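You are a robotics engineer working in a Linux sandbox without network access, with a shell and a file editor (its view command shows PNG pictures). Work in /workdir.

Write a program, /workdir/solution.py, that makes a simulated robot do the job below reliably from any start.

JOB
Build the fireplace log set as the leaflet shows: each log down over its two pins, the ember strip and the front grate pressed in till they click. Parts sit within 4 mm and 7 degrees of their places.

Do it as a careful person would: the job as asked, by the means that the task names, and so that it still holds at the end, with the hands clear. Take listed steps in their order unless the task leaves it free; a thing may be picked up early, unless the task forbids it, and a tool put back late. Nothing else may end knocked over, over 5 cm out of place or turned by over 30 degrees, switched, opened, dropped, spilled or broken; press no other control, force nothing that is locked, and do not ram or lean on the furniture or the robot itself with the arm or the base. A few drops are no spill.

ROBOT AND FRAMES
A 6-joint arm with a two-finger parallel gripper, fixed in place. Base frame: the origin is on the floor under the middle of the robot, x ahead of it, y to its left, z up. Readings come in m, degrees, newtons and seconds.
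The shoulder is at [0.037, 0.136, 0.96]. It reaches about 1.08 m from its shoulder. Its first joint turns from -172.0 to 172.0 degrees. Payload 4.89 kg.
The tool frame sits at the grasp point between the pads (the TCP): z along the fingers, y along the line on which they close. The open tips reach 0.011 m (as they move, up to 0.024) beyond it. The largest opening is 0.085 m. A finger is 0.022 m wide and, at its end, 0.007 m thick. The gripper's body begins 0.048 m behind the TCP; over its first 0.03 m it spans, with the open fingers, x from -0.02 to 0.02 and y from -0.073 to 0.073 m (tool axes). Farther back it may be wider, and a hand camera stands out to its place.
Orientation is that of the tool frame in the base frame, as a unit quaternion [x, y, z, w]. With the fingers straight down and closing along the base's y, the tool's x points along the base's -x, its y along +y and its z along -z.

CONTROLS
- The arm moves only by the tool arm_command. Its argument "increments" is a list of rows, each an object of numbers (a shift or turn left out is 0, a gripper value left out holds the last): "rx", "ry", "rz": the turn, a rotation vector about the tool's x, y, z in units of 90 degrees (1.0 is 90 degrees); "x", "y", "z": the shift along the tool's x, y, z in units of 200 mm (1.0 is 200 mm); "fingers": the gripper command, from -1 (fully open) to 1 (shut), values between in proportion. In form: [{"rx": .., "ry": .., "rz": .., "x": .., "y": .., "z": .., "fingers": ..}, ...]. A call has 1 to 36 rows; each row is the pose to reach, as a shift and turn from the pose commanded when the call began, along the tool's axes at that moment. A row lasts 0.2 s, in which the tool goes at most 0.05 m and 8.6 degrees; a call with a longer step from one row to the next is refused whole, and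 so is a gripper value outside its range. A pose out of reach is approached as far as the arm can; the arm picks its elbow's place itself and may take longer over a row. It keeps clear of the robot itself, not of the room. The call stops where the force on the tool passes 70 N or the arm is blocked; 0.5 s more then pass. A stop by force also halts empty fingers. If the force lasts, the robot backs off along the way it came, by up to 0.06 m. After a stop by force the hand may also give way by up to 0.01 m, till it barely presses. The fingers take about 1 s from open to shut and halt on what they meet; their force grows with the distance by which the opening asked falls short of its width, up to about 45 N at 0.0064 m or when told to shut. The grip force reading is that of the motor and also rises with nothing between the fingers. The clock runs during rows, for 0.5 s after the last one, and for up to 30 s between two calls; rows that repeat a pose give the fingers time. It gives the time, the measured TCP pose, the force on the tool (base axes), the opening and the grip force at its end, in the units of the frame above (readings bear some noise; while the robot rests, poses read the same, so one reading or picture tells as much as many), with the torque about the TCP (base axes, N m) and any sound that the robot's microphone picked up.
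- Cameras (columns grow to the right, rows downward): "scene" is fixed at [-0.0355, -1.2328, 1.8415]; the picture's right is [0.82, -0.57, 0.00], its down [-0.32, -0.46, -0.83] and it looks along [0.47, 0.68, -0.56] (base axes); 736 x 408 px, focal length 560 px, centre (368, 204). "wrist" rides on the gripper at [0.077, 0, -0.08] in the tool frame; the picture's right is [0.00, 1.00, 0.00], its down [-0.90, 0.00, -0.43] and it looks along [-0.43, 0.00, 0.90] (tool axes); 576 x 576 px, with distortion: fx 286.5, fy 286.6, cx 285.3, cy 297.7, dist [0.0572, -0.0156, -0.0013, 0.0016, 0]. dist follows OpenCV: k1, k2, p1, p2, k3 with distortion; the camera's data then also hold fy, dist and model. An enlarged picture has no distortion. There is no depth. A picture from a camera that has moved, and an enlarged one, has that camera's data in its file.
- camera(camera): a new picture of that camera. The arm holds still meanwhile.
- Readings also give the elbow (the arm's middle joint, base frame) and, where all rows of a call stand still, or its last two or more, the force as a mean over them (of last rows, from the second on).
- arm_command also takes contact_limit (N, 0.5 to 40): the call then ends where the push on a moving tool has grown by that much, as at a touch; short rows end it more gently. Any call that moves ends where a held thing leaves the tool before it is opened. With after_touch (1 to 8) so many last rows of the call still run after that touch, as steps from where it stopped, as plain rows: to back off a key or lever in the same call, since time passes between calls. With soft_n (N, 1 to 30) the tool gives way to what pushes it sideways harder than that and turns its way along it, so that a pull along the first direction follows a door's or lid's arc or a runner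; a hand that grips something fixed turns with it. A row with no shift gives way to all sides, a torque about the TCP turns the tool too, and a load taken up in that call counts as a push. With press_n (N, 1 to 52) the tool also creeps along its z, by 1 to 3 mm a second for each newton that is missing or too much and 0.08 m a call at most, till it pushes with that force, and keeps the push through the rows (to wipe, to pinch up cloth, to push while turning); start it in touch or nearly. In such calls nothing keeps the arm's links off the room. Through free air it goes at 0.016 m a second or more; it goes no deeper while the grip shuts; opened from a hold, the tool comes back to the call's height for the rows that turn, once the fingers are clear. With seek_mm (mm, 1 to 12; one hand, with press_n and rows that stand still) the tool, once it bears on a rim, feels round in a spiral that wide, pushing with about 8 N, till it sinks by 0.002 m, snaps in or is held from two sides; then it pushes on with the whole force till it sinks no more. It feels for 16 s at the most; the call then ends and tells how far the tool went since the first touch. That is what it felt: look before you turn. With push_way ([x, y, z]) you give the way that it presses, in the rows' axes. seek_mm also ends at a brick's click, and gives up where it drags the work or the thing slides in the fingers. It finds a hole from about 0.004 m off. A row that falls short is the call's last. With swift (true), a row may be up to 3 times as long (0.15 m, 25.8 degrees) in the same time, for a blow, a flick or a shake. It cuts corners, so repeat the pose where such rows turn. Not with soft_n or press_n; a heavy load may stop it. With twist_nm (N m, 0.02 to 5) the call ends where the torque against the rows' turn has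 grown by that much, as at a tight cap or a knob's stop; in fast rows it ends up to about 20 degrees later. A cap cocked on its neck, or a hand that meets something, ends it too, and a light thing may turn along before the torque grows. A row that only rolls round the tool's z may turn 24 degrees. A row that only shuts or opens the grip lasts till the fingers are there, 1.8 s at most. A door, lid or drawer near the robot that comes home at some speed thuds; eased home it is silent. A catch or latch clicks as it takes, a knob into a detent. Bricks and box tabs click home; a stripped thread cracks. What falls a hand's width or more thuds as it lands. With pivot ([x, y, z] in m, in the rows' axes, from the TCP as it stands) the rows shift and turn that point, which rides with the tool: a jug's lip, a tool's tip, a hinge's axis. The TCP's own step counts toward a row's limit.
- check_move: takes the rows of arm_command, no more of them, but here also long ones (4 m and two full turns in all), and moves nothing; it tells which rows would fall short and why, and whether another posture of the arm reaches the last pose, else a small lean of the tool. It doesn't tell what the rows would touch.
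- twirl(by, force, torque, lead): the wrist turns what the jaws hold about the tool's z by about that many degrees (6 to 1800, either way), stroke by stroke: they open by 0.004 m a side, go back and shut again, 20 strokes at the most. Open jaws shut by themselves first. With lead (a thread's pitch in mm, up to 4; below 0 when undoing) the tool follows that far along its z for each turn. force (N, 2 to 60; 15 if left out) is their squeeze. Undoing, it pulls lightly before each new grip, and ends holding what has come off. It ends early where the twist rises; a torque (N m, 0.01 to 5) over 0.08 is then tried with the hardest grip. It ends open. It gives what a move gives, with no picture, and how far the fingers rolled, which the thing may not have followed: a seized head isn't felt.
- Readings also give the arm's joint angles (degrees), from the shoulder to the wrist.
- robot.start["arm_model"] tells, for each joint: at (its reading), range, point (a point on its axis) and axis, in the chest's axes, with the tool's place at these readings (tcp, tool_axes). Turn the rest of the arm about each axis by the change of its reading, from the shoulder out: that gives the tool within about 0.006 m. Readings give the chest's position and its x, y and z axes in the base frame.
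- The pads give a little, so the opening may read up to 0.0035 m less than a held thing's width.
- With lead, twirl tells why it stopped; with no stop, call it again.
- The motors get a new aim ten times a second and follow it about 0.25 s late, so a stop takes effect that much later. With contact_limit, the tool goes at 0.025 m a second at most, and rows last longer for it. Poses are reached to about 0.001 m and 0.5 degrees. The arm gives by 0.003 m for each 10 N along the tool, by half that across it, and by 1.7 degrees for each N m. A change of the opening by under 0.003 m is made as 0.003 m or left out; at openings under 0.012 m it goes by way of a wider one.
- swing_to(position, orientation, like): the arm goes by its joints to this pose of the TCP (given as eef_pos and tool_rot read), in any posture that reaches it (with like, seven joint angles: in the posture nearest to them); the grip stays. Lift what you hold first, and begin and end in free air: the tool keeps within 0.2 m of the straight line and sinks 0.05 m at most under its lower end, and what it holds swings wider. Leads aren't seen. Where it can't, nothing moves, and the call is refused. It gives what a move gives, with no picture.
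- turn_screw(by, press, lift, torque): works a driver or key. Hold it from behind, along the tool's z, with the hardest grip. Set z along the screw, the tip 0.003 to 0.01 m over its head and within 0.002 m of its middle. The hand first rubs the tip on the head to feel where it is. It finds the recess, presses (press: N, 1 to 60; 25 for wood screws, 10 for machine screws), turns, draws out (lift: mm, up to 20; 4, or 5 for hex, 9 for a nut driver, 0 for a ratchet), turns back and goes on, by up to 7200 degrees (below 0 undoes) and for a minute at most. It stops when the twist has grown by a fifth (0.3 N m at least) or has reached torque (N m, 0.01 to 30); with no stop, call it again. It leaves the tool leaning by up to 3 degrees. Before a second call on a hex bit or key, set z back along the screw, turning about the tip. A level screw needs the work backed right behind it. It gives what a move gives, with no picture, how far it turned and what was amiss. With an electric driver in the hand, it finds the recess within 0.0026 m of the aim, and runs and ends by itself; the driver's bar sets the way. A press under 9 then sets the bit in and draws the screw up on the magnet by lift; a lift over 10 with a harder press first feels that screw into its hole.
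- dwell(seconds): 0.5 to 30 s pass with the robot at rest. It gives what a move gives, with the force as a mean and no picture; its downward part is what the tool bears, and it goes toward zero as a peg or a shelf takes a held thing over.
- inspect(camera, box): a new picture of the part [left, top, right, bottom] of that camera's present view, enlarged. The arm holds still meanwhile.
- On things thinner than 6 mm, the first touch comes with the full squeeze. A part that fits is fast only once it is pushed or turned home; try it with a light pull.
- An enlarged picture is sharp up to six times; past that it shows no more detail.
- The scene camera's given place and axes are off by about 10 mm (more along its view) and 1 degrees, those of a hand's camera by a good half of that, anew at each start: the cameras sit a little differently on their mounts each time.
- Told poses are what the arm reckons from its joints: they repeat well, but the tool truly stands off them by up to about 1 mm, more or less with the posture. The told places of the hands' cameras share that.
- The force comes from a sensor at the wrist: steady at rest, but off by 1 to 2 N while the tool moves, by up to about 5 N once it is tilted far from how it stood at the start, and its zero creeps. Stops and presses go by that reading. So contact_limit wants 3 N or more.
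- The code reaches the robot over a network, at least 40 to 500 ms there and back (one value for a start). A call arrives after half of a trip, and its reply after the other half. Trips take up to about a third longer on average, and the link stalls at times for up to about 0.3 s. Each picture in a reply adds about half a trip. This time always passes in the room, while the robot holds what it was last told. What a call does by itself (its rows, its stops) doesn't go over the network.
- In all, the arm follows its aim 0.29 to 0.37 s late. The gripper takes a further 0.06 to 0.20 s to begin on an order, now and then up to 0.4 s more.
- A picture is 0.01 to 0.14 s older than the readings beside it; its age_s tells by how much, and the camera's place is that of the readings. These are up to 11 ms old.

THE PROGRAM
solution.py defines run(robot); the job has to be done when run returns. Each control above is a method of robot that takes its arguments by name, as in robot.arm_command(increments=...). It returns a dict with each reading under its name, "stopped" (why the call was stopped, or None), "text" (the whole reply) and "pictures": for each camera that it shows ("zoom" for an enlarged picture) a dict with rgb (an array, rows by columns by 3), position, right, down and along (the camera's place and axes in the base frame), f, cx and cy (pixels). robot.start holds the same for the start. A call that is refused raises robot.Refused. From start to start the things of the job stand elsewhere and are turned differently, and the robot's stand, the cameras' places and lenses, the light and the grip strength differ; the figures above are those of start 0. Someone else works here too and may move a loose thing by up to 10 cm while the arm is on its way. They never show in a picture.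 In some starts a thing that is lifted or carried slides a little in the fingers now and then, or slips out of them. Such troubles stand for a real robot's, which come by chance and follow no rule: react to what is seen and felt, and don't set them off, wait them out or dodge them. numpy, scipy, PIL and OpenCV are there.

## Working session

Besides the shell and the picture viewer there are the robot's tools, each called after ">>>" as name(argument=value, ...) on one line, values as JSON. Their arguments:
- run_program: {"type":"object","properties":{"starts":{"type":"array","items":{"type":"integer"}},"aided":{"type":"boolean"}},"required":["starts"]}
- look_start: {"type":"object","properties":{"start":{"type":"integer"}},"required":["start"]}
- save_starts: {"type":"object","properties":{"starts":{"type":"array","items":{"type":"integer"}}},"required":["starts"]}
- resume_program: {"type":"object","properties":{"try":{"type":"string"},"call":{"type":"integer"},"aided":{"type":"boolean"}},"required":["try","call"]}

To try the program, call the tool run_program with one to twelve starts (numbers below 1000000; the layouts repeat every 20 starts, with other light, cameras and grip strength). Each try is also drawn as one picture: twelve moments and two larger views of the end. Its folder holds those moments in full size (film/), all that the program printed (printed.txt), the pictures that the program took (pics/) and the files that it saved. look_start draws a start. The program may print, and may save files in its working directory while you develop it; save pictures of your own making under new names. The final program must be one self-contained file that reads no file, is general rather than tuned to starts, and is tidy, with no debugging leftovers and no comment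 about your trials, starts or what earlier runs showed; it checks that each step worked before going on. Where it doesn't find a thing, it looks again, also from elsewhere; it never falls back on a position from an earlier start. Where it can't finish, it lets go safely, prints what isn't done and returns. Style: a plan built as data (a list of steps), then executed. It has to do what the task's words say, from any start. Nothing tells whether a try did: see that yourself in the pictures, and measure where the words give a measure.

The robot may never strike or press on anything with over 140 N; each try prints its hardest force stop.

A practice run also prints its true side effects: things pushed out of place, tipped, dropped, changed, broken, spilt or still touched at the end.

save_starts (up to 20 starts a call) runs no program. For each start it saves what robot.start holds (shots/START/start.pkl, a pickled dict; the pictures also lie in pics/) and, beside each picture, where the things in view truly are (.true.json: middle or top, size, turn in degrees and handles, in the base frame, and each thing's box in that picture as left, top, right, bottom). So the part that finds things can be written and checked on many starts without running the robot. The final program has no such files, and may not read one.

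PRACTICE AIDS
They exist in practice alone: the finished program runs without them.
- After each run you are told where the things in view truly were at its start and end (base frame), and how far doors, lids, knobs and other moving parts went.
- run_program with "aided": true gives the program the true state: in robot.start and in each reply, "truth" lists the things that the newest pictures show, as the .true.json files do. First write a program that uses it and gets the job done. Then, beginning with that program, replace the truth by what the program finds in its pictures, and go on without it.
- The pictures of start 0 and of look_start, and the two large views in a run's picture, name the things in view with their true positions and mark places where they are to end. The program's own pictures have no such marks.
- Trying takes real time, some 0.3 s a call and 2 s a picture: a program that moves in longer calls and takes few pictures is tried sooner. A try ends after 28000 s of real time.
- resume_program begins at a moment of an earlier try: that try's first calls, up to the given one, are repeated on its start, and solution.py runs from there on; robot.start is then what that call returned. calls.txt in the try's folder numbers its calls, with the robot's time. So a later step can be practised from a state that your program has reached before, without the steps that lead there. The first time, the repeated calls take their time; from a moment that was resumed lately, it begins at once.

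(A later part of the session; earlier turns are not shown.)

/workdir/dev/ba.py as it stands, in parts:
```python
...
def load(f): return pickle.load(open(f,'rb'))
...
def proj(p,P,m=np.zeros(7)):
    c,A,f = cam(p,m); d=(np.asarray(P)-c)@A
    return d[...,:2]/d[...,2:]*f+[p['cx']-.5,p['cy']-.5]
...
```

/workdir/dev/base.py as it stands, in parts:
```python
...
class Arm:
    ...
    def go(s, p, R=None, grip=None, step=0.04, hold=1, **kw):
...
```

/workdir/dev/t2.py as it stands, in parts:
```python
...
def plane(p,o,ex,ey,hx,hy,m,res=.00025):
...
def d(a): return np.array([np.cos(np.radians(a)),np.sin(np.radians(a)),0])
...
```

View /workdir/pics/m.png

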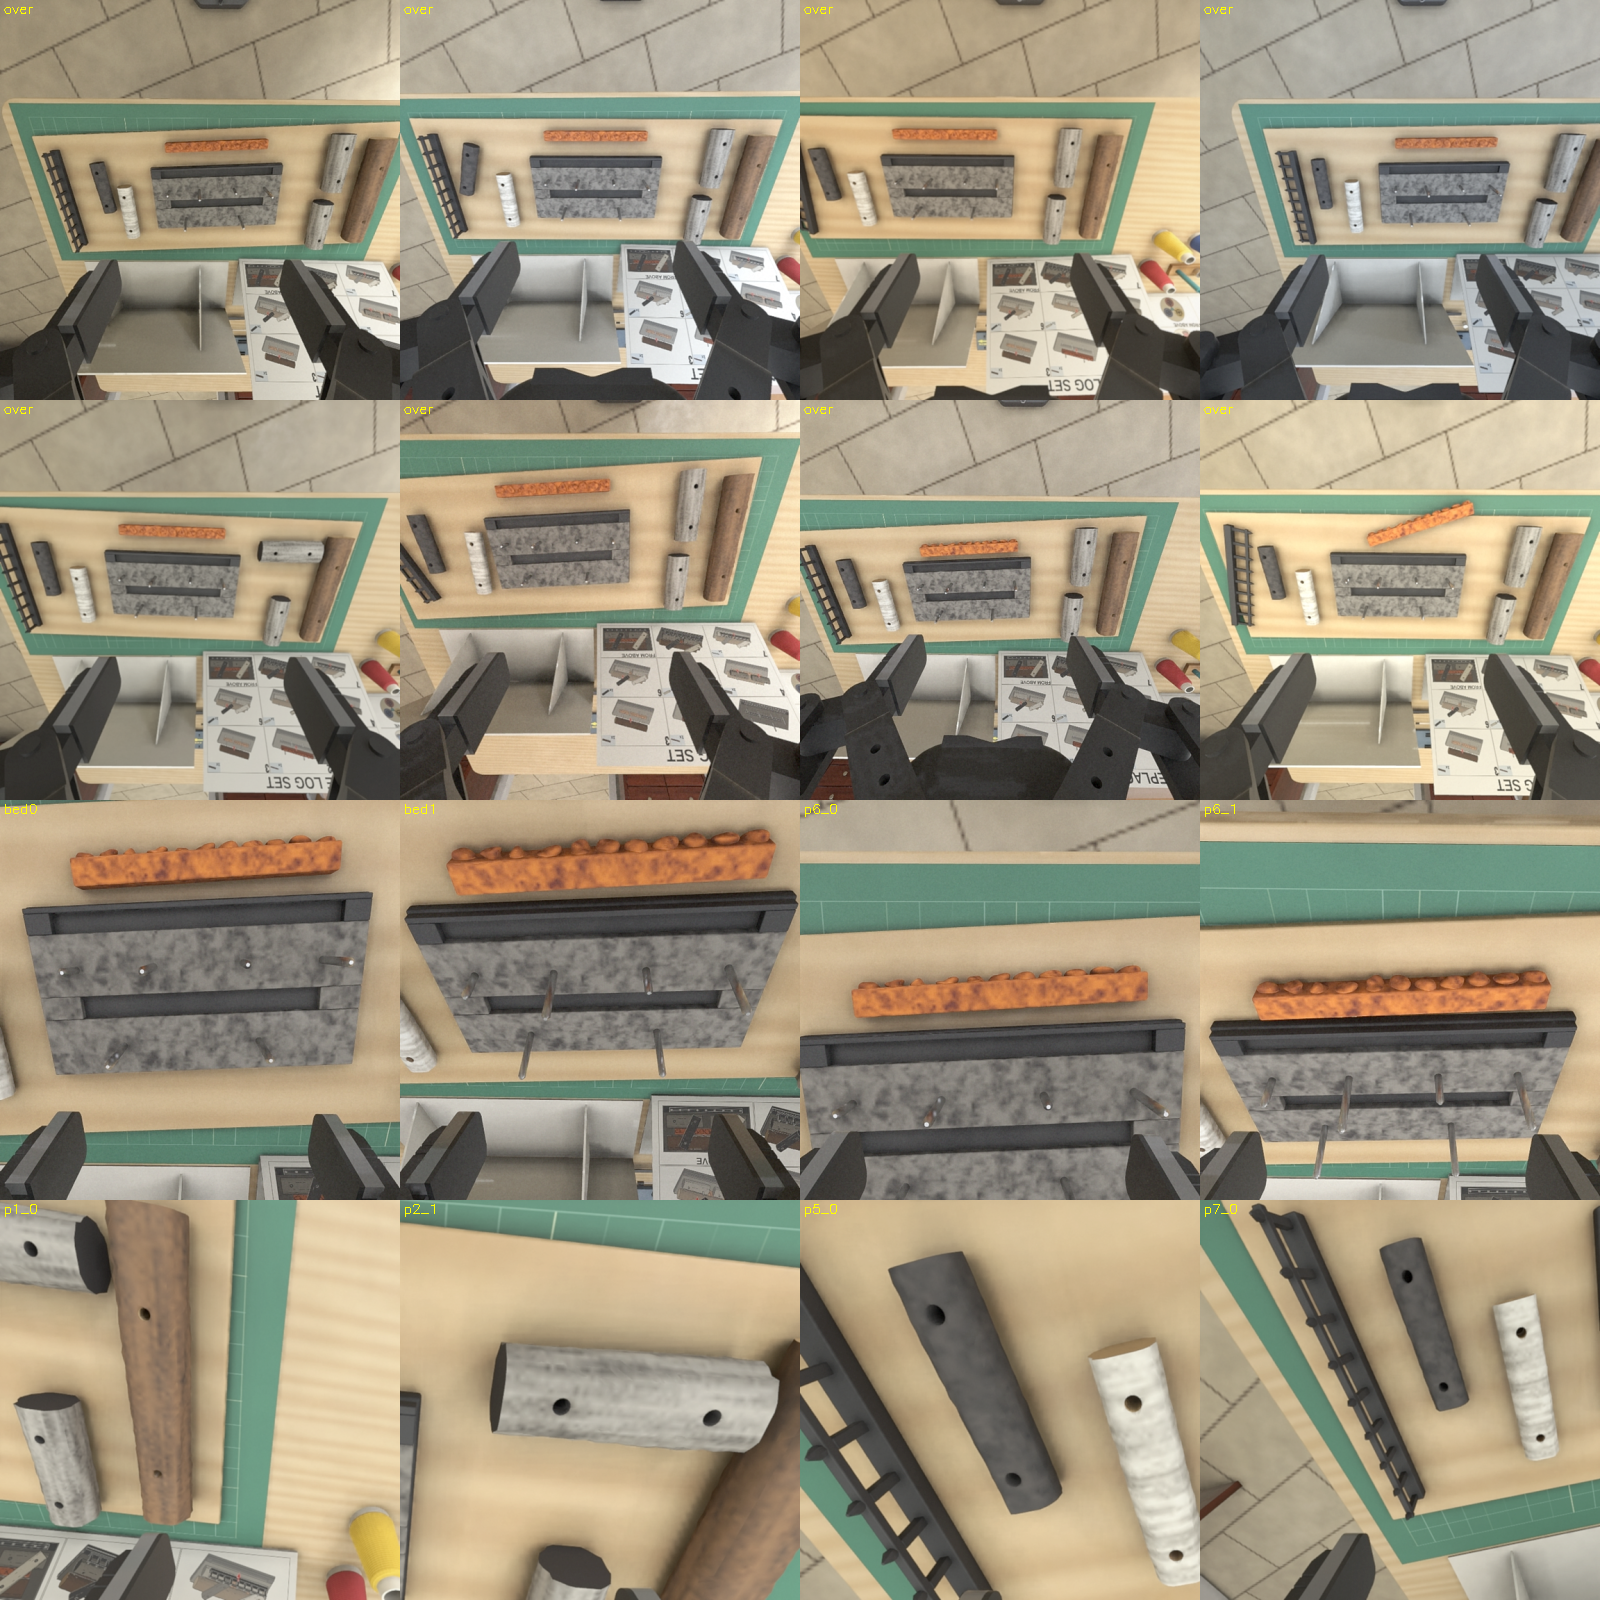

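```bash
cd /workdir; cat > dev/t4.py <<'EOF'
from ba import *
from t2 import plane,d,Z
for s in (40,41,45,52):
    D=f'../runs/010_start{s}/'; T=load(D+'truth.pkl'); b=np.array(T[0]['centre']); out=[]
    for f in ['over','bed0','bed1','bed2','bed3','bed4','bed5']:
        p=load(D+f+'.pkl'); uv=proj(p,b+d(T[0]['yaw']+90)*.11-[0,0,.04]).astype(int)
        uv=np.clip(uv,6,569); out.append(np.median(p['rgb'][uv[1]-4:uv[1]+5,uv[0]-4:uv[0]+5].reshape(-1,3),0).astype(int).tolist())
    print(s,out)
ims=[]
for s,ex in ((55,90),(53,0),(56,0),(45,0)):
    p=load(f'../runs/010_start{s}/grip0.pkl')
    ims.append(plane(p,p['eef']+[0,0,.07],d(ex),Z,.11,.11,np.zeros(7),res=.0005)); print(p['position'])
cv2.imwrite('../pics/m.png',np.hstack(ims))
EOF
cd dev; python3 t4.py
```

```text
40 [[153, 125, 89], [164, 135, 94], [122, 117, 97], [182, 152, 106], [193, 163, 117], [181, 151, 104], [182, 151, 102]]
41 [[225, 197, 157], [213, 188, 151], [226, 199, 157], [213, 188, 148], [219, 192, 154], [229, 202, 161], [238, 208, 165]]
45 [[183, 163, 132], [181, 163, 132], [170, 151, 120], [199, 181, 150], [205, 187, 156], [184, 165, 133], [177, 157, 124]]
52 [[211, 179, 134], [191, 164, 123], [194, 166, 124], [207, 178, 134], [198, 170, 129], [204, 175, 131], [182, 155, 116]]
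[0.3    0.6552 1.9407]
[ 0.3304 -0.5575  1.6629]
[ 0.3045 -1.2618  1.132 ]
[-0.1647 -1.103   1.8395]
```

View /workdir/pics/m.png

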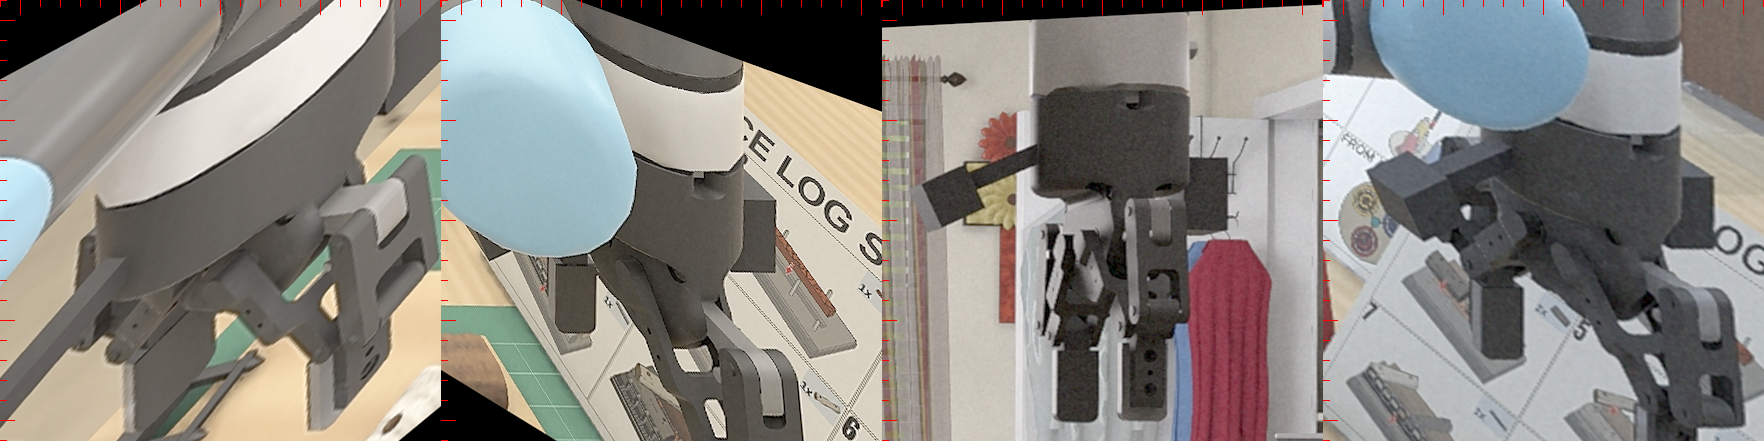

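```bash
mkdir -p /workdir/src; cd /workdir/src; cat > a_geometry.py <<'EOF'
"""Builds the fireplace log set: ember strip, five logs and front grate on the log bed.

The hand camera is calibrated on the bed, and every part is found by fitting its shape to
pictures. The job is the list PLAN; each step looks, acts, checks and tries again if needed.
Poses are 4 x 4 matrices in metres and angles are in degrees. Shapes are written in mm. A part's
x runs along its length and its z points up when it is built in. The bed's frame lies in the
middle of its top, with y toward the back.
"""
import itertools
from dataclasses import dataclass
from functools import lru_cache

import cv2
import numpy as np
from scipy.optimize import least_squares
from scipy.spatial import ConvexHull
from scipy.spatial.transform import Rotation

MM = 0.001


# ---------------------------------------------------------------- poses and solids

def shift(x=0.0, y=0.0, z=0.0):
    pose = np.eye(4)
    pose[:3, 3] = x, y, z
    return pose


def turn(x=0.0, y=0.0, z=0.0):
    """A pure turn, given as a rotation vector."""
    pose = np.eye(4)
    pose[:3, :3] = cv2.Rodrigues(np.radians([x, y, z]))[0]
    return pose


def inverse(pose):
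    return np.linalg.inv(pose)


def apply(pose, points):
    return np.asarray(points) @ pose[:3, :3].T + pose[:3, 3]


def unit(vectors):
    return vectors / np.maximum(np.linalg.norm(vectors, axis=-1, keepdims=True), 1e-12)


def rotation_vector(pose):
    return Rotation.from_matrix(pose[:3, :3]).as_rotvec(degrees=True)


def wrap(angle, period=360.0):
    return (angle + period / 2) % period - period / 2


def heading(pose):
    return np.degrees(np.arctan2(pose[1, 0], pose[0, 0]))


def pitch(pose):
    return np.degrees(np.arcsin(np.clip(-pose[2, 0], -1, 1)))


def roll(pose):
    return np.degrees(np.arctan2(pose[2, 1], pose[2, 2]))


def level(pose):
    """The pose without its pitch and roll."""
    return shift(*pose[:3, 3]) @ turn(z=heading(pose))


def distance(a, b):
    return np.linalg.norm(a[:3, 3] - b[:3, 3])


class Solid:
    """The convex hull of some corners, given in mm."""

    def __init__(self, corners):
        self.corners = np.asarray(corners, float) * MM
        hull = ConvexHull(self.corners)
        self.planes, face = np.unique(hull.equations.round(6), axis=0, return_inverse=True)
        face = face.ravel()
        self.triangles = self.corners[hull.simplices]
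        self.edges = np.array([(*np.delete(hull.simplices[i], k), face[i], face[j])
                               for i, row in enumerate(hull.neighbors) for k, j in enumerate(row)
                               if i < j and face[i] != face[j]])

    def gap(self, points):
        """How far outside each point is, at the least; below zero inside."""
        return (points @ self.planes[:, :3].T + self.planes[:, 3]).max(axis=1)

    def entry(self, eye, rays):
        """Where each ray from the eye enters, in units of its length; infinite if it misses."""
        slope = rays @ self.planes[:, :3].T
        slope[np.abs(slope) < 1e-12] = 1e-12
        crossing = -(self.planes[:, :3] @ eye + self.planes[:, 3]) / slope
        near = np.where(slope < 0, crossing, -np.inf).max(axis=1)
        far = np.where(slope > 0, crossing, np.inf).min(axis=1)
        return np.where((near < far) & (near > 0), near, np.inf)

    def rim(self, eye):
        """The edges that bound the solid as seen from the eye, as pairs of corners."""
        facing = self.planes[:, :3] @ eye + self.planes[:, 3] > 0
        return self.corners[self.edges[facing[self.edges[:, 2]] != facing[self.edges[:, 3]], :2]]


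def box(xs, ys, zs):
    return Solid(list(itertools.product(xs, ys, zs)))


def around(middle, half):
    return middle - half, middle + half


def ring(radius, count):
    angles = (np.arange(count) + 0.5) * 2 * np.pi / count
    return radius * np.stack([np.cos(angles), np.sin(angles)], axis=1)


def skin(solids, spacing=4 * MM):
    """Points all over the surfaces of the solids."""
    points = []
    for a, b, c in np.concatenate([solid.triangles for solid in solids]):
        count = int(max(np.linalg.norm(b - a), np.linalg.norm(c - a)) / spacing * 2) + 2
        u, v = np.mgrid[0:1:count * 1j, 0:1:count * 1j].reshape(2, -1, 1)
        points.append((a + u * (b - a) + v * (c - a))[(u + v <= 1.0001).ravel()])
    points = np.concatenate(points)
    return points[np.unique(np.round(points / spacing), axis=0, return_index=True)[1]]


# ---------------------------------------------------------------- the parts

class Shape:
    """A kind of part: its solids, its size, its colour and the ways in which it can lie.

    tone and warmth are the ranges of its log brightness and its log of red over blue, both
    taken against the wood of the board. marks are the outlines of its slots or holes.
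    """

    def __init__(self, solids, size, tone, warmth, rolls=(0,), marks=(), holes=()):
        self.solids = solids
        self.length, self.width, self.height = np.array(size) * MM
        self.tone, self.warmth, self.rolls = tone, warmth, rolls
        self.marks = [np.array(mark) * MM for mark in marks]
        self.holes = np.array(holes) * MM
        self.corners = np.concatenate([solid.corners for solid in solids])
        self.skin = skin(solids)

    def lowest(self, pose):
        return apply(pose, self.corners)[:, 2].min()

    def set_on(self, pose, ground):
        return shift(z=ground - self.lowest(pose)) @ pose


NEUTRAL = (-0.7, -0.16)
HOLE_RADIUS = 4.3
PINS = [(-110, -24, 60), (-40, -24, 33), (40, -24, 60), (110, -24, 33), (-55, 48, 60), (75, 48, 60)]
POST_PITCH = 29.5
BED_HEIGHT = 20 * MM
SLOT_DEPTH = 9 * MM
CLICK_TRAVEL = 1 * MM
BOARD_SIZE = np.array([0.8, 0.31])
BOARD_THICKNESS = 9 * MM


def log_shape(length, width, height, spacing, tone, warmth):
    limit = np.arcsin(height / width)
    side = [(width / 2 * np.cos(a), width / 2 * np.sin(a)) for a in np.linspace(-limit, limit, 6)]
    solid = Solid([(x, way * y, z) for x in around(0, length / 2) for way in (-1, 1) for y, z in side])
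    holes = [(x, 0, height / 2) for x in around(0, spacing / 2)]
    marks = [np.c_[ring(HOLE_RADIUS, 12), np.zeros(12)] + hole for hole in holes]
    return Shape([solid], (length, width, height), tone, warmth, marks=marks, holes=holes)


def bed_shape():
    solids = [box(around(0, 147), around(0, 75), (-10, 0)), box(around(0, 150), around(0, 78), (-20, -10))]
    solids += [Solid([(x + u, y + v, z) for u, v in ring(3.7, 6) for z in (0, top)]) for x, y, top in PINS]
    slots = [[(-x, y - half, 0), (x, y - half, 0), (x, y + half, 0), (-x, y + half, 0)]
             for x, y, half in ((110.5, 10, 10.5), (125.5, -63, 8.5))]
    return Shape(solids, (300, 156, 20), (-1.8, -0.05), NEUTRAL, marks=slots)


def strip_shape():
    solids = [box(around(0, 110), around(0, 10), around(0, 10))]
    solids += [Solid([(x + u * size * 1.3, v * size, z) for u, v in ring(1, 6) for size, z in ((7, 10), (3, 15))])
               for x in np.linspace(-98, 98, 11)]
    return Shape(solids, (220, 20, 20), (-1.8, 0.3), (0.42, 3.0), rolls=(0, 90, -90, 180))


def grate_shape():
    solids = [box(around(0, 125), around(0, 8), around(0, 6.5)), box(around(0, 124), around(0, 3.2), (29.5, 35.5))]
    for x in np.arange(-4, 5) * POST_PITCH:
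        solids.append(box(around(x, 3), around(0, 3), (6.5, 29.5)))
        solids.append(Solid([(x + u * size, v * size, z) for u, v in ring(1, 4)
                             for size, z in ((3, 35.5), (4, 38), (1, 44.5))]))
    return Shape(solids, (250, 16, 13), (-2.4, -0.45), (-0.7, -0.05), rolls=(0, 98, -98))


BED = bed_shape()
STRIP = strip_shape()
GRATE = grate_shape()
BACK_LOG = log_shape(250, 48, 40, 130, (-1.4, -0.25), (-0.05, 0.4))
FRONT_LOG = log_shape(124, 45, 40, 70, (-0.45, 0.25), NEUTRAL)
BIRCH_LOG = log_shape(135, 33, 28, 90.6, (0.1, 1.0), NEUTRAL)
CHARRED_LOG = log_shape(120, 31, 27, 80.1, (-2.0, -0.42), NEUTRAL)


# ---------------------------------------------------------------- the hand

DOWN = turn(y=180)
FULL_OPENING = 0.085
FINGER_HALF_WIDTH = 11 * MM
CAMERA_AXES = turn(y=-25.46) @ turn(z=90)
CAMERA_PLACE = shift(0.077, 0, -0.08)


def tip_reach(opening):
    """How far the fingertips stand out beyond the TCP."""
    link = 0.0571
    return 0.024 - link + np.sqrt(link ** 2 - (opening / 2 - 0.005) ** 2)


@lru_cache(maxsize=None)
def hand_solids(opening_mm):
    """The fingers, their links, the gripper's body and the camera, in the tool frame."""
    pad, tip = opening_mm / 2, tip_reach(opening_mm * MM) / MM
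    finger = [(11, pad, tip), (11, pad + 7, tip), (11, pad, tip - 37), (11, pad + 13, tip - 37)]
    knuckle = [(14, pad + 5, tip - 36), (14, pad + 13, tip - 36), (20, pad + 31, tip - 46),
               (20, pad + 31, tip - 57), (20, 66, -85), (20, 8, -85), (20, 8, -60)]
    solids = [Solid([(front * x, side * y, z) for x, y, z in corners for front in (-1, 1)])
              for corners in (finger, knuckle) for side in (-1, 1)]
    solids.append(Solid([(x, y, z) for x, y in ring(41, 12) for z in (-240, -95)]
                        + [(x, y, -56) for x in (-16, 16) for y in (-22, 22)]))
    return solids, solids + [box((38, 100), (-20, 20), (-125, -76)), box((-60, -36), (-20, 20), (-125, -80))]


EOF
cat > b_vision.py <<'EOF'
# ---------------------------------------------------------------- pictures

def plateau(values, low, high, soft):
    return np.clip(0.5 + np.minimum(values - low, high - values) / (2 * soft), 0, 1)


def colour_terms(colour):
    """Log brightness, warmth and greenness."""
    red, green, blue = np.moveaxis(np.log(colour + 0.02), -1, 0)
    return (red + green + blue) / 3, red - blue, green - (red + blue) / 2


def likeness(shape, colour):
    """From 0 to 1, how well colours taken against the wood suit this kind of part."""
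    tone, warmth, green = colour_terms(colour)
    return plateau(tone, *shape.tone, 0.12) * plateau(warmth, *shape.warmth, 0.07) * plateau(green, -1, 0.09, 0.04)


def sample(image, pixels):
    flat = pixels.reshape(-1, 2).astype(np.float32)
    padded = np.resize(flat, (len(flat) // 1024 + 1, 1024, 2))
    values = cv2.remap(image, padded[..., 0], padded[..., 1], cv2.INTER_LINEAR, borderMode=cv2.BORDER_REPLICATE)
    return values.reshape(-1, *image.shape[2:])[:len(flat)].reshape(*pixels.shape[:-1], *image.shape[2:])


class Mount:
    """How the hand camera truly sits, against its told place; shared by all pictures."""

    def __init__(self):
        self.error = np.eye(4)
        self.wood = np.array([0.75, 0.62, 0.46], np.float32)


class Picture:
    """An undistorted picture of the hand camera."""

    def __init__(self, data, position, opening, mount):
        axes = np.eye(4)
        axes[:3, :3] = Rotation.from_matrix(np.array([data["right"], data["down"], data["along"]]).T).as_matrix()
        self.tool = shift(*position) @ axes @ inverse(CAMERA_AXES)
        self.told = self.tool @ CAMERA_PLACE @ CAMERA_AXES
        self.mount = mount
        self.focal = data["f"]
        self.centre = np.array([data["cx"], data["cy"]]) - 0.5
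        self.hand = hand_solids(round(opening / MM))[0]
        self.rgb = cv2.GaussianBlur(np.asarray(data["rgb"], np.float32) / 255, (0, 0), 0.8)
        self.size = np.array(self.rgb.shape[1::-1])
        self.colour = self.rgb / mount.wood

    @property
    def pose(self):
        return self.told @ self.mount.error

    @property
    def eye(self):
        return self.pose[:3, 3]

    def project(self, points):
        seen = apply(inverse(self.pose), points)
        return seen[..., :2] / np.maximum(seen[..., 2:], 1e-3) * self.focal + self.centre

    def within(self, pixels, border=1):
        return ((pixels > border) & (pixels < self.size - 1 - border)).all(axis=-1)

    def balance(self, points):
        """Takes the colours against the wood that shows at these points of the board."""
        pixels = self.project(points)
        colours = sample(self.rgb, pixels[self.within(pixels)])
        tone, warmth, green = colour_terms(colours)
        woody = (warmth > 0.2) & (warmth < 0.75) & (green > -0.005) & (green < 0.13) & (tone > -1.0)
        if woody.sum() > 40:
            bright = woody & (tone >= np.percentile(tone[woody], 30))
            self.mount.wood = np.median(colours[bright], axis=0)
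            self.colour = self.rgb / self.mount.wood

    def mask(self, solids, pose, grow=0):
        """The pixels that these solids cover."""
        image = np.zeros(self.rgb.shape[:2], np.uint8)
        for solid in solids:
            pixels = np.clip(self.project(apply(pose, solid.corners)), -2e4, 2e4)
            cv2.fillConvexPoly(image, cv2.convexHull(np.round(pixels * 8).astype(np.int32)), 1, shift=3)
        if grow:
            image = cv2.dilate(image, np.ones((2 * grow + 1, 2 * grow + 1), np.uint8))
        return image.astype(bool)

    def hidden(self, points, others):
        """Which points lie outside the picture, or behind the hand or one of the other bodies."""
        hidden = ~self.within(self.project(points))
        for solids, pose in [(self.hand, self.tool), *((shape.solids, at) for shape, at in others)]:
            back = inverse(pose)
            eye = apply(back, self.eye)
            rays = apply(back, points) - eye
            for solid in solids:
                hidden |= solid.entry(eye, rays) < 0.995
        return hidden


# ---------------------------------------------------------------- fitting shapes to pictures

def spread(segments, spacing):
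    """Evenly spaced points on line segments, with the stretch that each stands for."""
    points, stretches = [], []
    for a, b in segments:
        count = max(1, round(np.linalg.norm(b - a) / spacing))
        points.append(a + (np.arange(count)[:, None] + 0.5) / count * (b - a))
        stretches.append(np.tile((b - a) / count, (count, 1)))
    return np.concatenate(points), np.concatenate(stretches)


def outline(shape, eye):
    """Points on the shape's silhouette and marks: place, stretch, outward way, and which are marks."""
    def samples(segments, middle):
        points, stretches = spread(segments, 6 * MM)
        outward = unit(np.cross(stretches, points - eye))
        outward *= np.sign(((points - middle) * outward).sum(axis=1, keepdims=True))
        return np.stack([points, stretches, outward])

    rims = np.concatenate([samples(solid.rim(eye), solid.corners.mean(axis=0)) for solid in shape.solids], axis=1)
    beside = rims[0] + 0.6 * MM * rims[2] - eye
    rims = rims[:, np.all([np.isinf(solid.entry(eye, beside)) for solid in shape.solids], axis=0)]
    marks = [samples(zip(mark, np.roll(mark, 1, axis=0)), mark.mean(axis=0))
             for mark in shape.marks if unit(eye - mark.mean(axis=0))[2] > 0.25]
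    points, stretches, outward = np.concatenate([rims, *marks], axis=1)
    return points, stretches, outward, np.arange(len(points)) >= rims.shape[1]


def find_edges(shape, pose, picture, others, span):
    """Looks across the outline, up to span either way, for the part's edges in the picture.

    Gives the outline's points, the planes through the camera in which their edges lie, and weights.
    """
    points, stretches, outward, marked = outline(shape, apply(inverse(pose), picture.eye))
    places, stretches, outward = apply(pose, points), stretches @ pose[:3, :3].T, outward @ pose[:3, :3].T
    seen = ~picture.hidden(places, [*others, (shape, pose)] if shape is BED else others)
    for way in (-1, 1):
        seen &= ~picture.hidden(places + way * (span / 2 + MM) * outward, [])
    points, places, stretches, outward, marked = (a[seen] for a in (points, places, stretches, outward, marked))
    step = span / 8
    across = np.arange(-12, 13) * step
    probes = (places[:, None, None] + across[:, None, None] * outward[:, None, None]
              + np.linspace(-0.4, 0.4, 5)[:, None] * stretches[:, None, None])
    profile = sample(picture.colour, picture.project(probes)).mean(axis=2)
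    change = profile[:, 4:-2] - profile[:, 2:-4]
    contrast = np.sqrt(change.mean(axis=2) ** 2 + 4 * (change[..., 0] - change[..., 2]) ** 2)
    contrast /= profile.mean(axis=(1, 2))[:, None] + 0.15
    like = likeness(shape, profile)
    inner, outer = (like[:, :-6] + like[:, 1:-5]) / 2, (like[:, 6:] + like[:, 5:-1]) / 2
    trust = np.where(marked[:, None], np.where(change.mean(axis=2) > 0, 1.0, 0.3), 0.25 + 0.75 * inner * (1 - 0.7 * outer))
    merit = trust * contrast / (contrast + 0.15) * np.exp(-0.5 * (across[3:-3] / span) ** 2)
    peaks = (contrast[:, 1:-1] >= contrast[:, :-2]) & (contrast[:, 1:-1] >= contrast[:, 2:])
    best = np.argmax(merit[:, 1:-1] * peaks, axis=1) + 1
    rows = np.arange(len(points))
    before, peak, after = (contrast[rows, best + k] for k in (-1, 0, 1))
    offset = across[best + 3] + step * np.clip(0.5 * (after - before) / np.maximum(2 * peak - before - after, 1e-6), -1, 1)
    planes = unit(np.cross(stretches, places + offset[:, None] * outward - picture.eye)) @ picture.pose[:3, :3]
    weights = merit[rows, best] * peaks[rows, best - 1] * np.sqrt(np.linalg.norm(stretches, axis=1) / (6 * MM))
    return points, planes, weights * np.where(marked & bool(len(shape.holes)), 3.0, 1.0)


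def nudged(pose, change):
    """The pose after a shift (mm) and a turn (degrees) along its own level axes."""
    frame = level(pose)
    return frame @ shift(*change[:3] * MM) @ turn(*change[3:6]) @ inverse(frame) @ pose


def fit(shape, start, pictures, others, slack, spans=(6, 4, 2.5, 1.5), calibrate=False):
    """Fits the pose to the edges in the pictures; slack says how freely each of its terms may go.

    Gives the pose and the share of the outline that lies on an edge. With calibrate, the camera's
    mount is fitted as well.
    """
    mount, first_error = pictures[0].mount, pictures[0].mount.error
    slack = np.array([*slack, *((10, 10, 10, 1, 1, 1) if calibrate else ())], float)
    change, support = np.zeros(len(slack)), 0.0

    def error_for(terms):
        return first_error @ shift(*terms[6:9] * MM) @ turn(*terms[9:]) if calibrate else first_error

    for span in spans:
        found = [find_edges(shape, nudged(start, change), picture, others, span * MM) for picture in pictures]
        weights = np.concatenate([edges[2] for edges in found])
        if len(weights) < 10:
            return start, 0.0

        def misses(terms):
            pose, error = nudged(start, terms), error_for(terms)
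            return np.concatenate([(apply(inverse(picture.told @ error) @ pose, points) * planes).sum(axis=1)
                                   for picture, (points, planes, _) in zip(pictures, found)]) / MM

        for width in (span, span / 2, span / 3):
            pull = weights / np.sqrt(1 + (misses(change) / width) ** 2) ** 2
            change = least_squares(lambda terms: np.r_[misses(terms) * pull, terms / slack], change, method="lm").x
        mount.error = error_for(change)
        support = np.mean((np.abs(misses(change)) < 1.0) * np.minimum(weights / 0.3, 1))
    return nudged(start, change), support


EOF
cat > ../dev/lib.py <<'EOF'
import glob,pickle,sys,time
for f in sorted(glob.glob('/workdir/src/[a-b]_*.py')): exec(compile(open(f).read(),f,'exec'))
np.set_printoptions(precision=2, suppress=True, linewidth=170)
def load(f): return pickle.load(open(f,'rb'))
def board_points(bed): return apply(bed,np.c_[np.mgrid[-.39:.39:.006,-.15:.15:.006].reshape(2,-1).T,np.full(130*50,-.02)])
def pic(f,mount,bed=None):
    d=load(f); p=Picture(d,d['eef'],d['grip'],mount); p.raw=d
    if bed is not None: p.balance(board_points(bed))
    return p
SH={'log bed':BED,'back log':BACK_LOG,'front log':FRONT_LOG,'birch log':BIRCH_LOG,'charred log':CHARRED_LOG,'ember strip':STRIP,'front grate':GRATE}
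def draw(p,items,size=None):
    im=(255*np.clip(p.rgb[...,::-1],0,1)**.7).astype(np.uint8).copy()
    for shape,pose in items:
        pts=apply(pose,outline(shape,apply(inverse(pose),p.eye))[0]); h=p.hidden(pts,[])
        for uv,hh in zip(p.project(pts),h):
            if np.abs(uv).max()<3000: cv2.circle(im,tuple(np.round(uv*8).astype(int)),10,(255,0,0) if hh else (0,255,0),-1,cv2.LINE_AA,3)
    return im if size is None else cv2.resize(im,(size,size),interpolation=cv2.INTER_AREA)
def grid(ims,cols,f='/workdir/pics/m.png'):
    ims=list(ims)
    while len(ims)%cols: ims.append(ims[0]*0)
    cv2.imwrite(f,np.vstack([np.hstack(ims[i:i+cols]) for i in range(0,len(ims),cols)]))
STARTS=[40,41,44,45,46,47,52,53,55,56]
EOF
cat > ../dev/t5.py <<'EOF'
from lib import *
for s in STARTS:
    D=f'../runs/010_start{s}/'; T=load(D+'truth.pkl'); t=T[0]
    b0=shift(*t['centre'][:2],.77)@turn(z=t['yaw'])
    out=[]
    for mode in (0,1):
        m=Mount(); P=[pic(D+f'bed{k}.pkl',m,b0) for k in range(6)]
        if mode:
            for p in P: p.told[:3,3]=p.raw['position']
        t0=time.time()
        b,sup=fit(BED,b0,P,[],(20,20,20,.2,.2,5),spans=(14,10,7,4,2.5,1.5,1.2),calibrate=True)
        per=np.array([(inverse(b)@fit(BED,b,[p],[],(20,20,.01,.001,.001,5),spans=(1.5,1.2))[0])[:2,3]/MM for p in P])
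        if not mode:
            print(s,round(sup,2),'bed',(b[:3,3]-b0[:3,3])/MM,round(heading(b)-t['yaw'],2),round(roll(b),2),round(pitch(b),2),'mount',m.error[:3,3]/MM,rotation_vector(m.error),'rms',per.std().round(2),round(time.time()-t0,1),end=' ')
            pickle.dump((b,m.error),open(D+'cal.pkl','wb'))
            if s==52: grid([draw(p,[(BED,b)]) for p in P[:3]],3)
        else: print('| told: rms',per.std().round(2),(b[:3,3]-b0[:3,3])/MM)
EOF
cd ../dev; python3 t5.py
```

```text
40 0.85 bed [ 0.34 -0.89 -0.31] 0.36 0.02 -0.03 mount [-1.92 -4.28  6.68] [ 0.7   0.39 -0.07] rms 0.12 0.7 | told: rms 0.09 [ 1.88 -1.65 -1.3 ]
41 0.88 bed [1.25 0.29 0.21] -0.52 0.05 -0.0 mount [2.45 3.54 3.09] [-0.14 -0.36  0.42] rms 0.14 0.8 | told: rms 0.16 [ 0.32 -0.94 -0.93]
44 0.78 bed [-0.17  0.68  0.96] 0.4 0.0 0.01 mount [ 2.08 -2.39  0.34] [0.13 0.18 0.11] rms 0.11 0.8 | told: rms 0.05 [-1.8   0.43 -0.08]
45 0.89 bed [-0.38 -0.13  0.  ] -0.36 0.02 0.02 mount [-2.03 -4.39 -1.36] [ 0.08 -0.11  0.13] rms 0.11 0.8 | told: rms 0.14 [ 0.66  1.54 -0.71]
46 0.84 bed [ 1.11 -0.71  0.31] 0.05 0.03 -0.02 mount [-2.07 -2.96 10.73] [-0.37 -0.03 -0.11] rms 0.13 0.7 | told: rms 0.13 [-0.41  0.36  0.2 ]
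47 0.82 bed [ 0.99 -0.34  0.03] -0.37 0.01 -0.01 mount [ 5.43 -0.57  7.82] [ 0.14 -0.03  0.3 ] rms 0.09 0.8 | told: rms 0.11 [-0.19  0.73 -1.18]
52 0.88 bed [-0.08 -0.83  0.17] -0.28 0.03 0.01 mount [ 1.92  5.28 -7.35] [ 0.27 -0.26 -0.59] rms 0.1 0.8 | told: rms 0.07 [-0.45 -2.28 -0.4 ]
53 0.8 bed [-0.21  0.18 -1.15] 0.21 -0.0 0.01 mount [-3.6  -2.98 -9.02] [ 0.16 -0.46  0.16] rms 0.1 0.7 | told: rms 0.09 [ 0.85  0.42 -0.92]
55 0.81 bed [-0.54  0.63 -0.34] 0.51 -0.01 0.0 mount [-1.13 -1.1  13.71] [-0.62  0.02 -0.13] rms 0.12 0.7 | told: rms 0.15 [-2.2   0.43 -0.73]
56 0.88 bed [-0.52 -0.15 -0.69] 0.24 0.01 0.02 mount [-2.69 -4.18  6.42] [-0.07  0.01  0.22] rms 0.11 0.7 | told: rms 0.14 [-1.35  1.04 -0.97]
```

```bash
cd /workdir && ls -R src dev | head -50 && cat src/a_geometry.py
```

```text
dev:
ba.py
base.py
lib.py
mont.py
t1.py
t2.py
t3.py
t4.py
t5.py

src:
a_geometry.py
b_vision.py
"""Builds the fireplace log set: ember strip, five logs and front grate on the log bed.

The hand camera is calibrated on the bed, and every part is found by fitting its shape to
pictures. The job is the list PLAN; each step looks, acts, checks and tries again if needed.
Poses are 4 x 4 matrices in metres and angles are in degrees. Shapes are written in mm. A part's
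x runs along its length and its z points up when it is built in. The bed's frame lies in the
middle of its top, with y toward the back.
"""
import itertools
from dataclasses import dataclass
from functools import lru_cache

import cv2
import numpy as np
from scipy.optimize import least_squares
from scipy.spatial import ConvexHull
from scipy.spatial.transform import Rotation

MM = 0.001


# ---------------------------------------------------------------- poses and solids

def shift(x=0.0, y=0.0, z=0.0):
    pose = np.eye(4)
    pose[:3, 3] = x, y, z
    return pose


def turn(x=0.0, y=0.0, z=0.0):
    """A pure turn, given as a rotation vector."""
    pose = np.eye(4)
    pose[:3, :3] = cv2.Rodrigues(np.radians([x, y, z]))[0]
    return pose


def inverse(pose):
    return np.linalg.inv(pose)


def apply(pose, points):
    return np.asarray(points) @ pose[:3, :3].T + pose[:3, 3]


def unit(vectors):
    return vectors / np.maximum(np.linalg.norm(vectors, axis=-1, keepdims=True), 1e-12)


def rotation_vector(pose):
    return Rotation.from_matrix(pose[:3, :3]).as_rotvec(degrees=True)


def wrap(angle, period=360.0):
    return (angle + period / 2) % period - period / 2


def heading(pose):
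    return np.degrees(np.arctan2(pose[1, 0], pose[0, 0]))


def pitch(pose):
    return np.degrees(np.arcsin(np.clip(-pose[2, 0], -1, 1)))


def roll(pose):
    return np.degrees(np.arctan2(pose[2, 1], pose[2, 2]))


def level(pose):
    """The pose without its pitch and roll."""
    return shift(*pose[:3, 3]) @ turn(z=heading(pose))


def distance(a, b):
    return np.linalg.norm(a[:3, 3] - b[:3, 3])


class Solid:
    """The convex hull of some corners, given in mm."""

    def __init__(self, corners):
        self.corners = np.asarray(corners, float) * MM
        hull = ConvexHull(self.corners)
        self.planes, face = np.unique(hull.equations.round(6), axis=0, return_inverse=True)
        face = face.ravel()
        self.triangles = self.corners[hull.simplices]
        self.edges = np.array([(*np.delete(hull.simplices[i], k), face[i], face[j])
                               for i, row in enumerate(hull.neighbors) for k, j in enumerate(row)
                               if i < j and face[i] != face[j]])

    def gap(self, points):
        """How far outside each point is, at the least; below zero inside."""
        return (points @ self.planes[:, :3].T + self.planes[:, 3]).max(axis=1)

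    def entry(self, eye, rays):
        """Where each ray from the eye enters, in units of its length; infinite if it misses."""
        slope = rays @ self.planes[:, :3].T
        slope[np.abs(slope) < 1e-12] = 1e-12
        crossing = -(self.planes[:, :3] @ eye + self.planes[:, 3]) / slope
        near = np.where(slope < 0, crossing, -np.inf).max(axis=1)
        far = np.where(slope > 0, crossing, np.inf).min(axis=1)
        return np.where((near < far) & (near > 0), near, np.inf)

    def rim(self, eye):
        """The edges that bound the solid as seen from the eye, as pairs of corners."""
        facing = self.planes[:, :3] @ eye + self.planes[:, 3] > 0
        return self.corners[self.edges[facing[self.edges[:, 2]] != facing[self.edges[:, 3]], :2]]


def box(xs, ys, zs):
    return Solid(list(itertools.product(xs, ys, zs)))


def around(middle, half):
    return middle - half, middle + half


def ring(radius, count):
    angles = (np.arange(count) + 0.5) * 2 * np.pi / count
    return radius * np.stack([np.cos(angles), np.sin(angles)], axis=1)


def skin(solids, spacing=4 * MM):
    """Points all over the surfaces of the solids."""
    points = []
    for a, b, c in np.concatenate([solid.triangles for solid in solids]):
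        count = int(max(np.linalg.norm(b - a), np.linalg.norm(c - a)) / spacing * 2) + 2
        u, v = np.mgrid[0:1:count * 1j, 0:1:count * 1j].reshape(2, -1, 1)
        points.append((a + u * (b - a) + v * (c - a))[(u + v <= 1.0001).ravel()])
    points = np.concatenate(points)
    return points[np.unique(np.round(points / spacing), axis=0, return_index=True)[1]]


# ---------------------------------------------------------------- the parts

class Shape:
    """A kind of part: its solids, its size, its colour and the ways in which it can lie.

    tone and warmth are the ranges of its log brightness and its log of red over blue, both
    taken against the wood of the board. marks are the outlines of its slots or holes.
    """

    def __init__(self, solids, size, tone, warmth, rolls=(0,), marks=(), holes=()):
        self.solids = solids
        self.length, self.width, self.height = np.array(size) * MM
        self.tone, self.warmth, self.rolls = tone, warmth, rolls
        self.marks = [np.array(mark) * MM for mark in marks]
        self.holes = np.array(holes) * MM
        self.corners = np.concatenate([solid.corners for solid in solids])
        self.skin = skin(solids)

    def lowest(self, pose):
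        return apply(pose, self.corners)[:, 2].min()

    def set_on(self, pose, ground):
        return shift(z=ground - self.lowest(pose)) @ pose


NEUTRAL = (-0.7, -0.16)
HOLE_RADIUS = 4.3
PINS = [(-110, -24, 60), (-40, -24, 33), (40, -24, 60), (110, -24, 33), (-55, 48, 60), (75, 48, 60)]
POST_PITCH = 29.5
BED_HEIGHT = 20 * MM
SLOT_DEPTH = 9 * MM
CLICK_TRAVEL = 1 * MM
BOARD_SIZE = np.array([0.8, 0.31])
BOARD_THICKNESS = 9 * MM


def log_shape(length, width, height, spacing, tone, warmth):
    limit = np.arcsin(height / width)
    side = [(width / 2 * np.cos(a), width / 2 * np.sin(a)) for a in np.linspace(-limit, limit, 6)]
    solid = Solid([(x, way * y, z) for x in around(0, length / 2) for way in (-1, 1) for y, z in side])
    holes = [(x, 0, height / 2) for x in around(0, spacing / 2)]
    marks = [np.c_[ring(HOLE_RADIUS, 12), np.zeros(12)] + hole for hole in holes]
    return Shape([solid], (length, width, height), tone, warmth, marks=marks, holes=holes)


def bed_shape():
    solids = [box(around(0, 147), around(0, 75), (-10, 0)), box(around(0, 150), around(0, 78), (-20, -10))]
    solids += [Solid([(x + u, y + v, z) for u, v in ring(3.7, 6) for z in (0, top)]) for x, y, top in PINS]
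    slots = [[(-x, y - half, 0), (x, y - half, 0), (x, y + half, 0), (-x, y + half, 0)]
             for x, y, half in ((110.5, 10, 10.5), (125.5, -63, 8.5))]
    return Shape(solids, (300, 156, 20), (-1.8, -0.05), NEUTRAL, marks=slots)


def strip_shape():
    solids = [box(around(0, 110), around(0, 10), around(0, 10))]
    solids += [Solid([(x + u * size * 1.3, v * size, z) for u, v in ring(1, 6) for size, z in ((7, 10), (3, 15))])
               for x in np.linspace(-98, 98, 11)]
    return Shape(solids, (220, 20, 20), (-1.8, 0.3), (0.42, 3.0), rolls=(0, 90, -90, 180))


def grate_shape():
    solids = [box(around(0, 125), around(0, 8), around(0, 6.5)), box(around(0, 124), around(0, 3.2), (29.5, 35.5))]
    for x in np.arange(-4, 5) * POST_PITCH:
        solids.append(box(around(x, 3), around(0, 3), (6.5, 29.5)))
        solids.append(Solid([(x + u * size, v * size, z) for u, v in ring(1, 4)
                             for size, z in ((3, 35.5), (4, 38), (1, 44.5))]))
    return Shape(solids, (250, 16, 13), (-2.4, -0.45), (-0.7, -0.05), rolls=(0, 98, -98))


BED = bed_shape()
STRIP = strip_shape()
GRATE = grate_shape()
BACK_LOG = log_shape(250, 48, 40, 130, (-1.4, -0.25), (-0.05, 0.4))
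FRONT_LOG = log_shape(124, 45, 40, 70, (-0.45, 0.25), NEUTRAL)
BIRCH_LOG = log_shape(135, 33, 28, 90.6, (0.1, 1.0), NEUTRAL)
CHARRED_LOG = log_shape(120, 31, 27, 80.1, (-2.0, -0.42), NEUTRAL)


# ---------------------------------------------------------------- the hand

DOWN = turn(y=180)
FULL_OPENING = 0.085
FINGER_HALF_WIDTH = 11 * MM
CAMERA_AXES = turn(y=-25.46) @ turn(z=90)
CAMERA_PLACE = shift(0.077, 0, -0.08)


def tip_reach(opening):
    """How far the fingertips stand out beyond the TCP."""
    link = 0.0571
    return 0.024 - link + np.sqrt(link ** 2 - (opening / 2 - 0.005) ** 2)


@lru_cache(maxsize=None)
def hand_solids(opening_mm):
    """The fingers, their links, the gripper's body and the camera, in the tool frame."""
    pad, tip = opening_mm / 2, tip_reach(opening_mm * MM) / MM
    finger = [(11, pad, tip), (11, pad + 7, tip), (11, pad, tip - 37), (11, pad + 13, tip - 37)]
    knuckle = [(14, pad + 5, tip - 36), (14, pad + 13, tip - 36), (20, pad + 31, tip - 46),
               (20, pad + 31, tip - 57), (20, 66, -85), (20, 8, -85), (20, 8, -60)]
    solids = [Solid([(front * x, side * y, z) for x, y, z in corners for front in (-1, 1)])
              for corners in (finger, knuckle) for side in (-1, 1)]
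    solids.append(Solid([(x, y, z) for x, y in ring(41, 12) for z in (-240, -95)]
                        + [(x, y, -56) for x in (-16, 16) for y in (-22, 22)]))
    return solids, solids + [box((38, 100), (-20, 20), (-125, -76)), box((-60, -36), (-20, 20), (-125, -80))]
```

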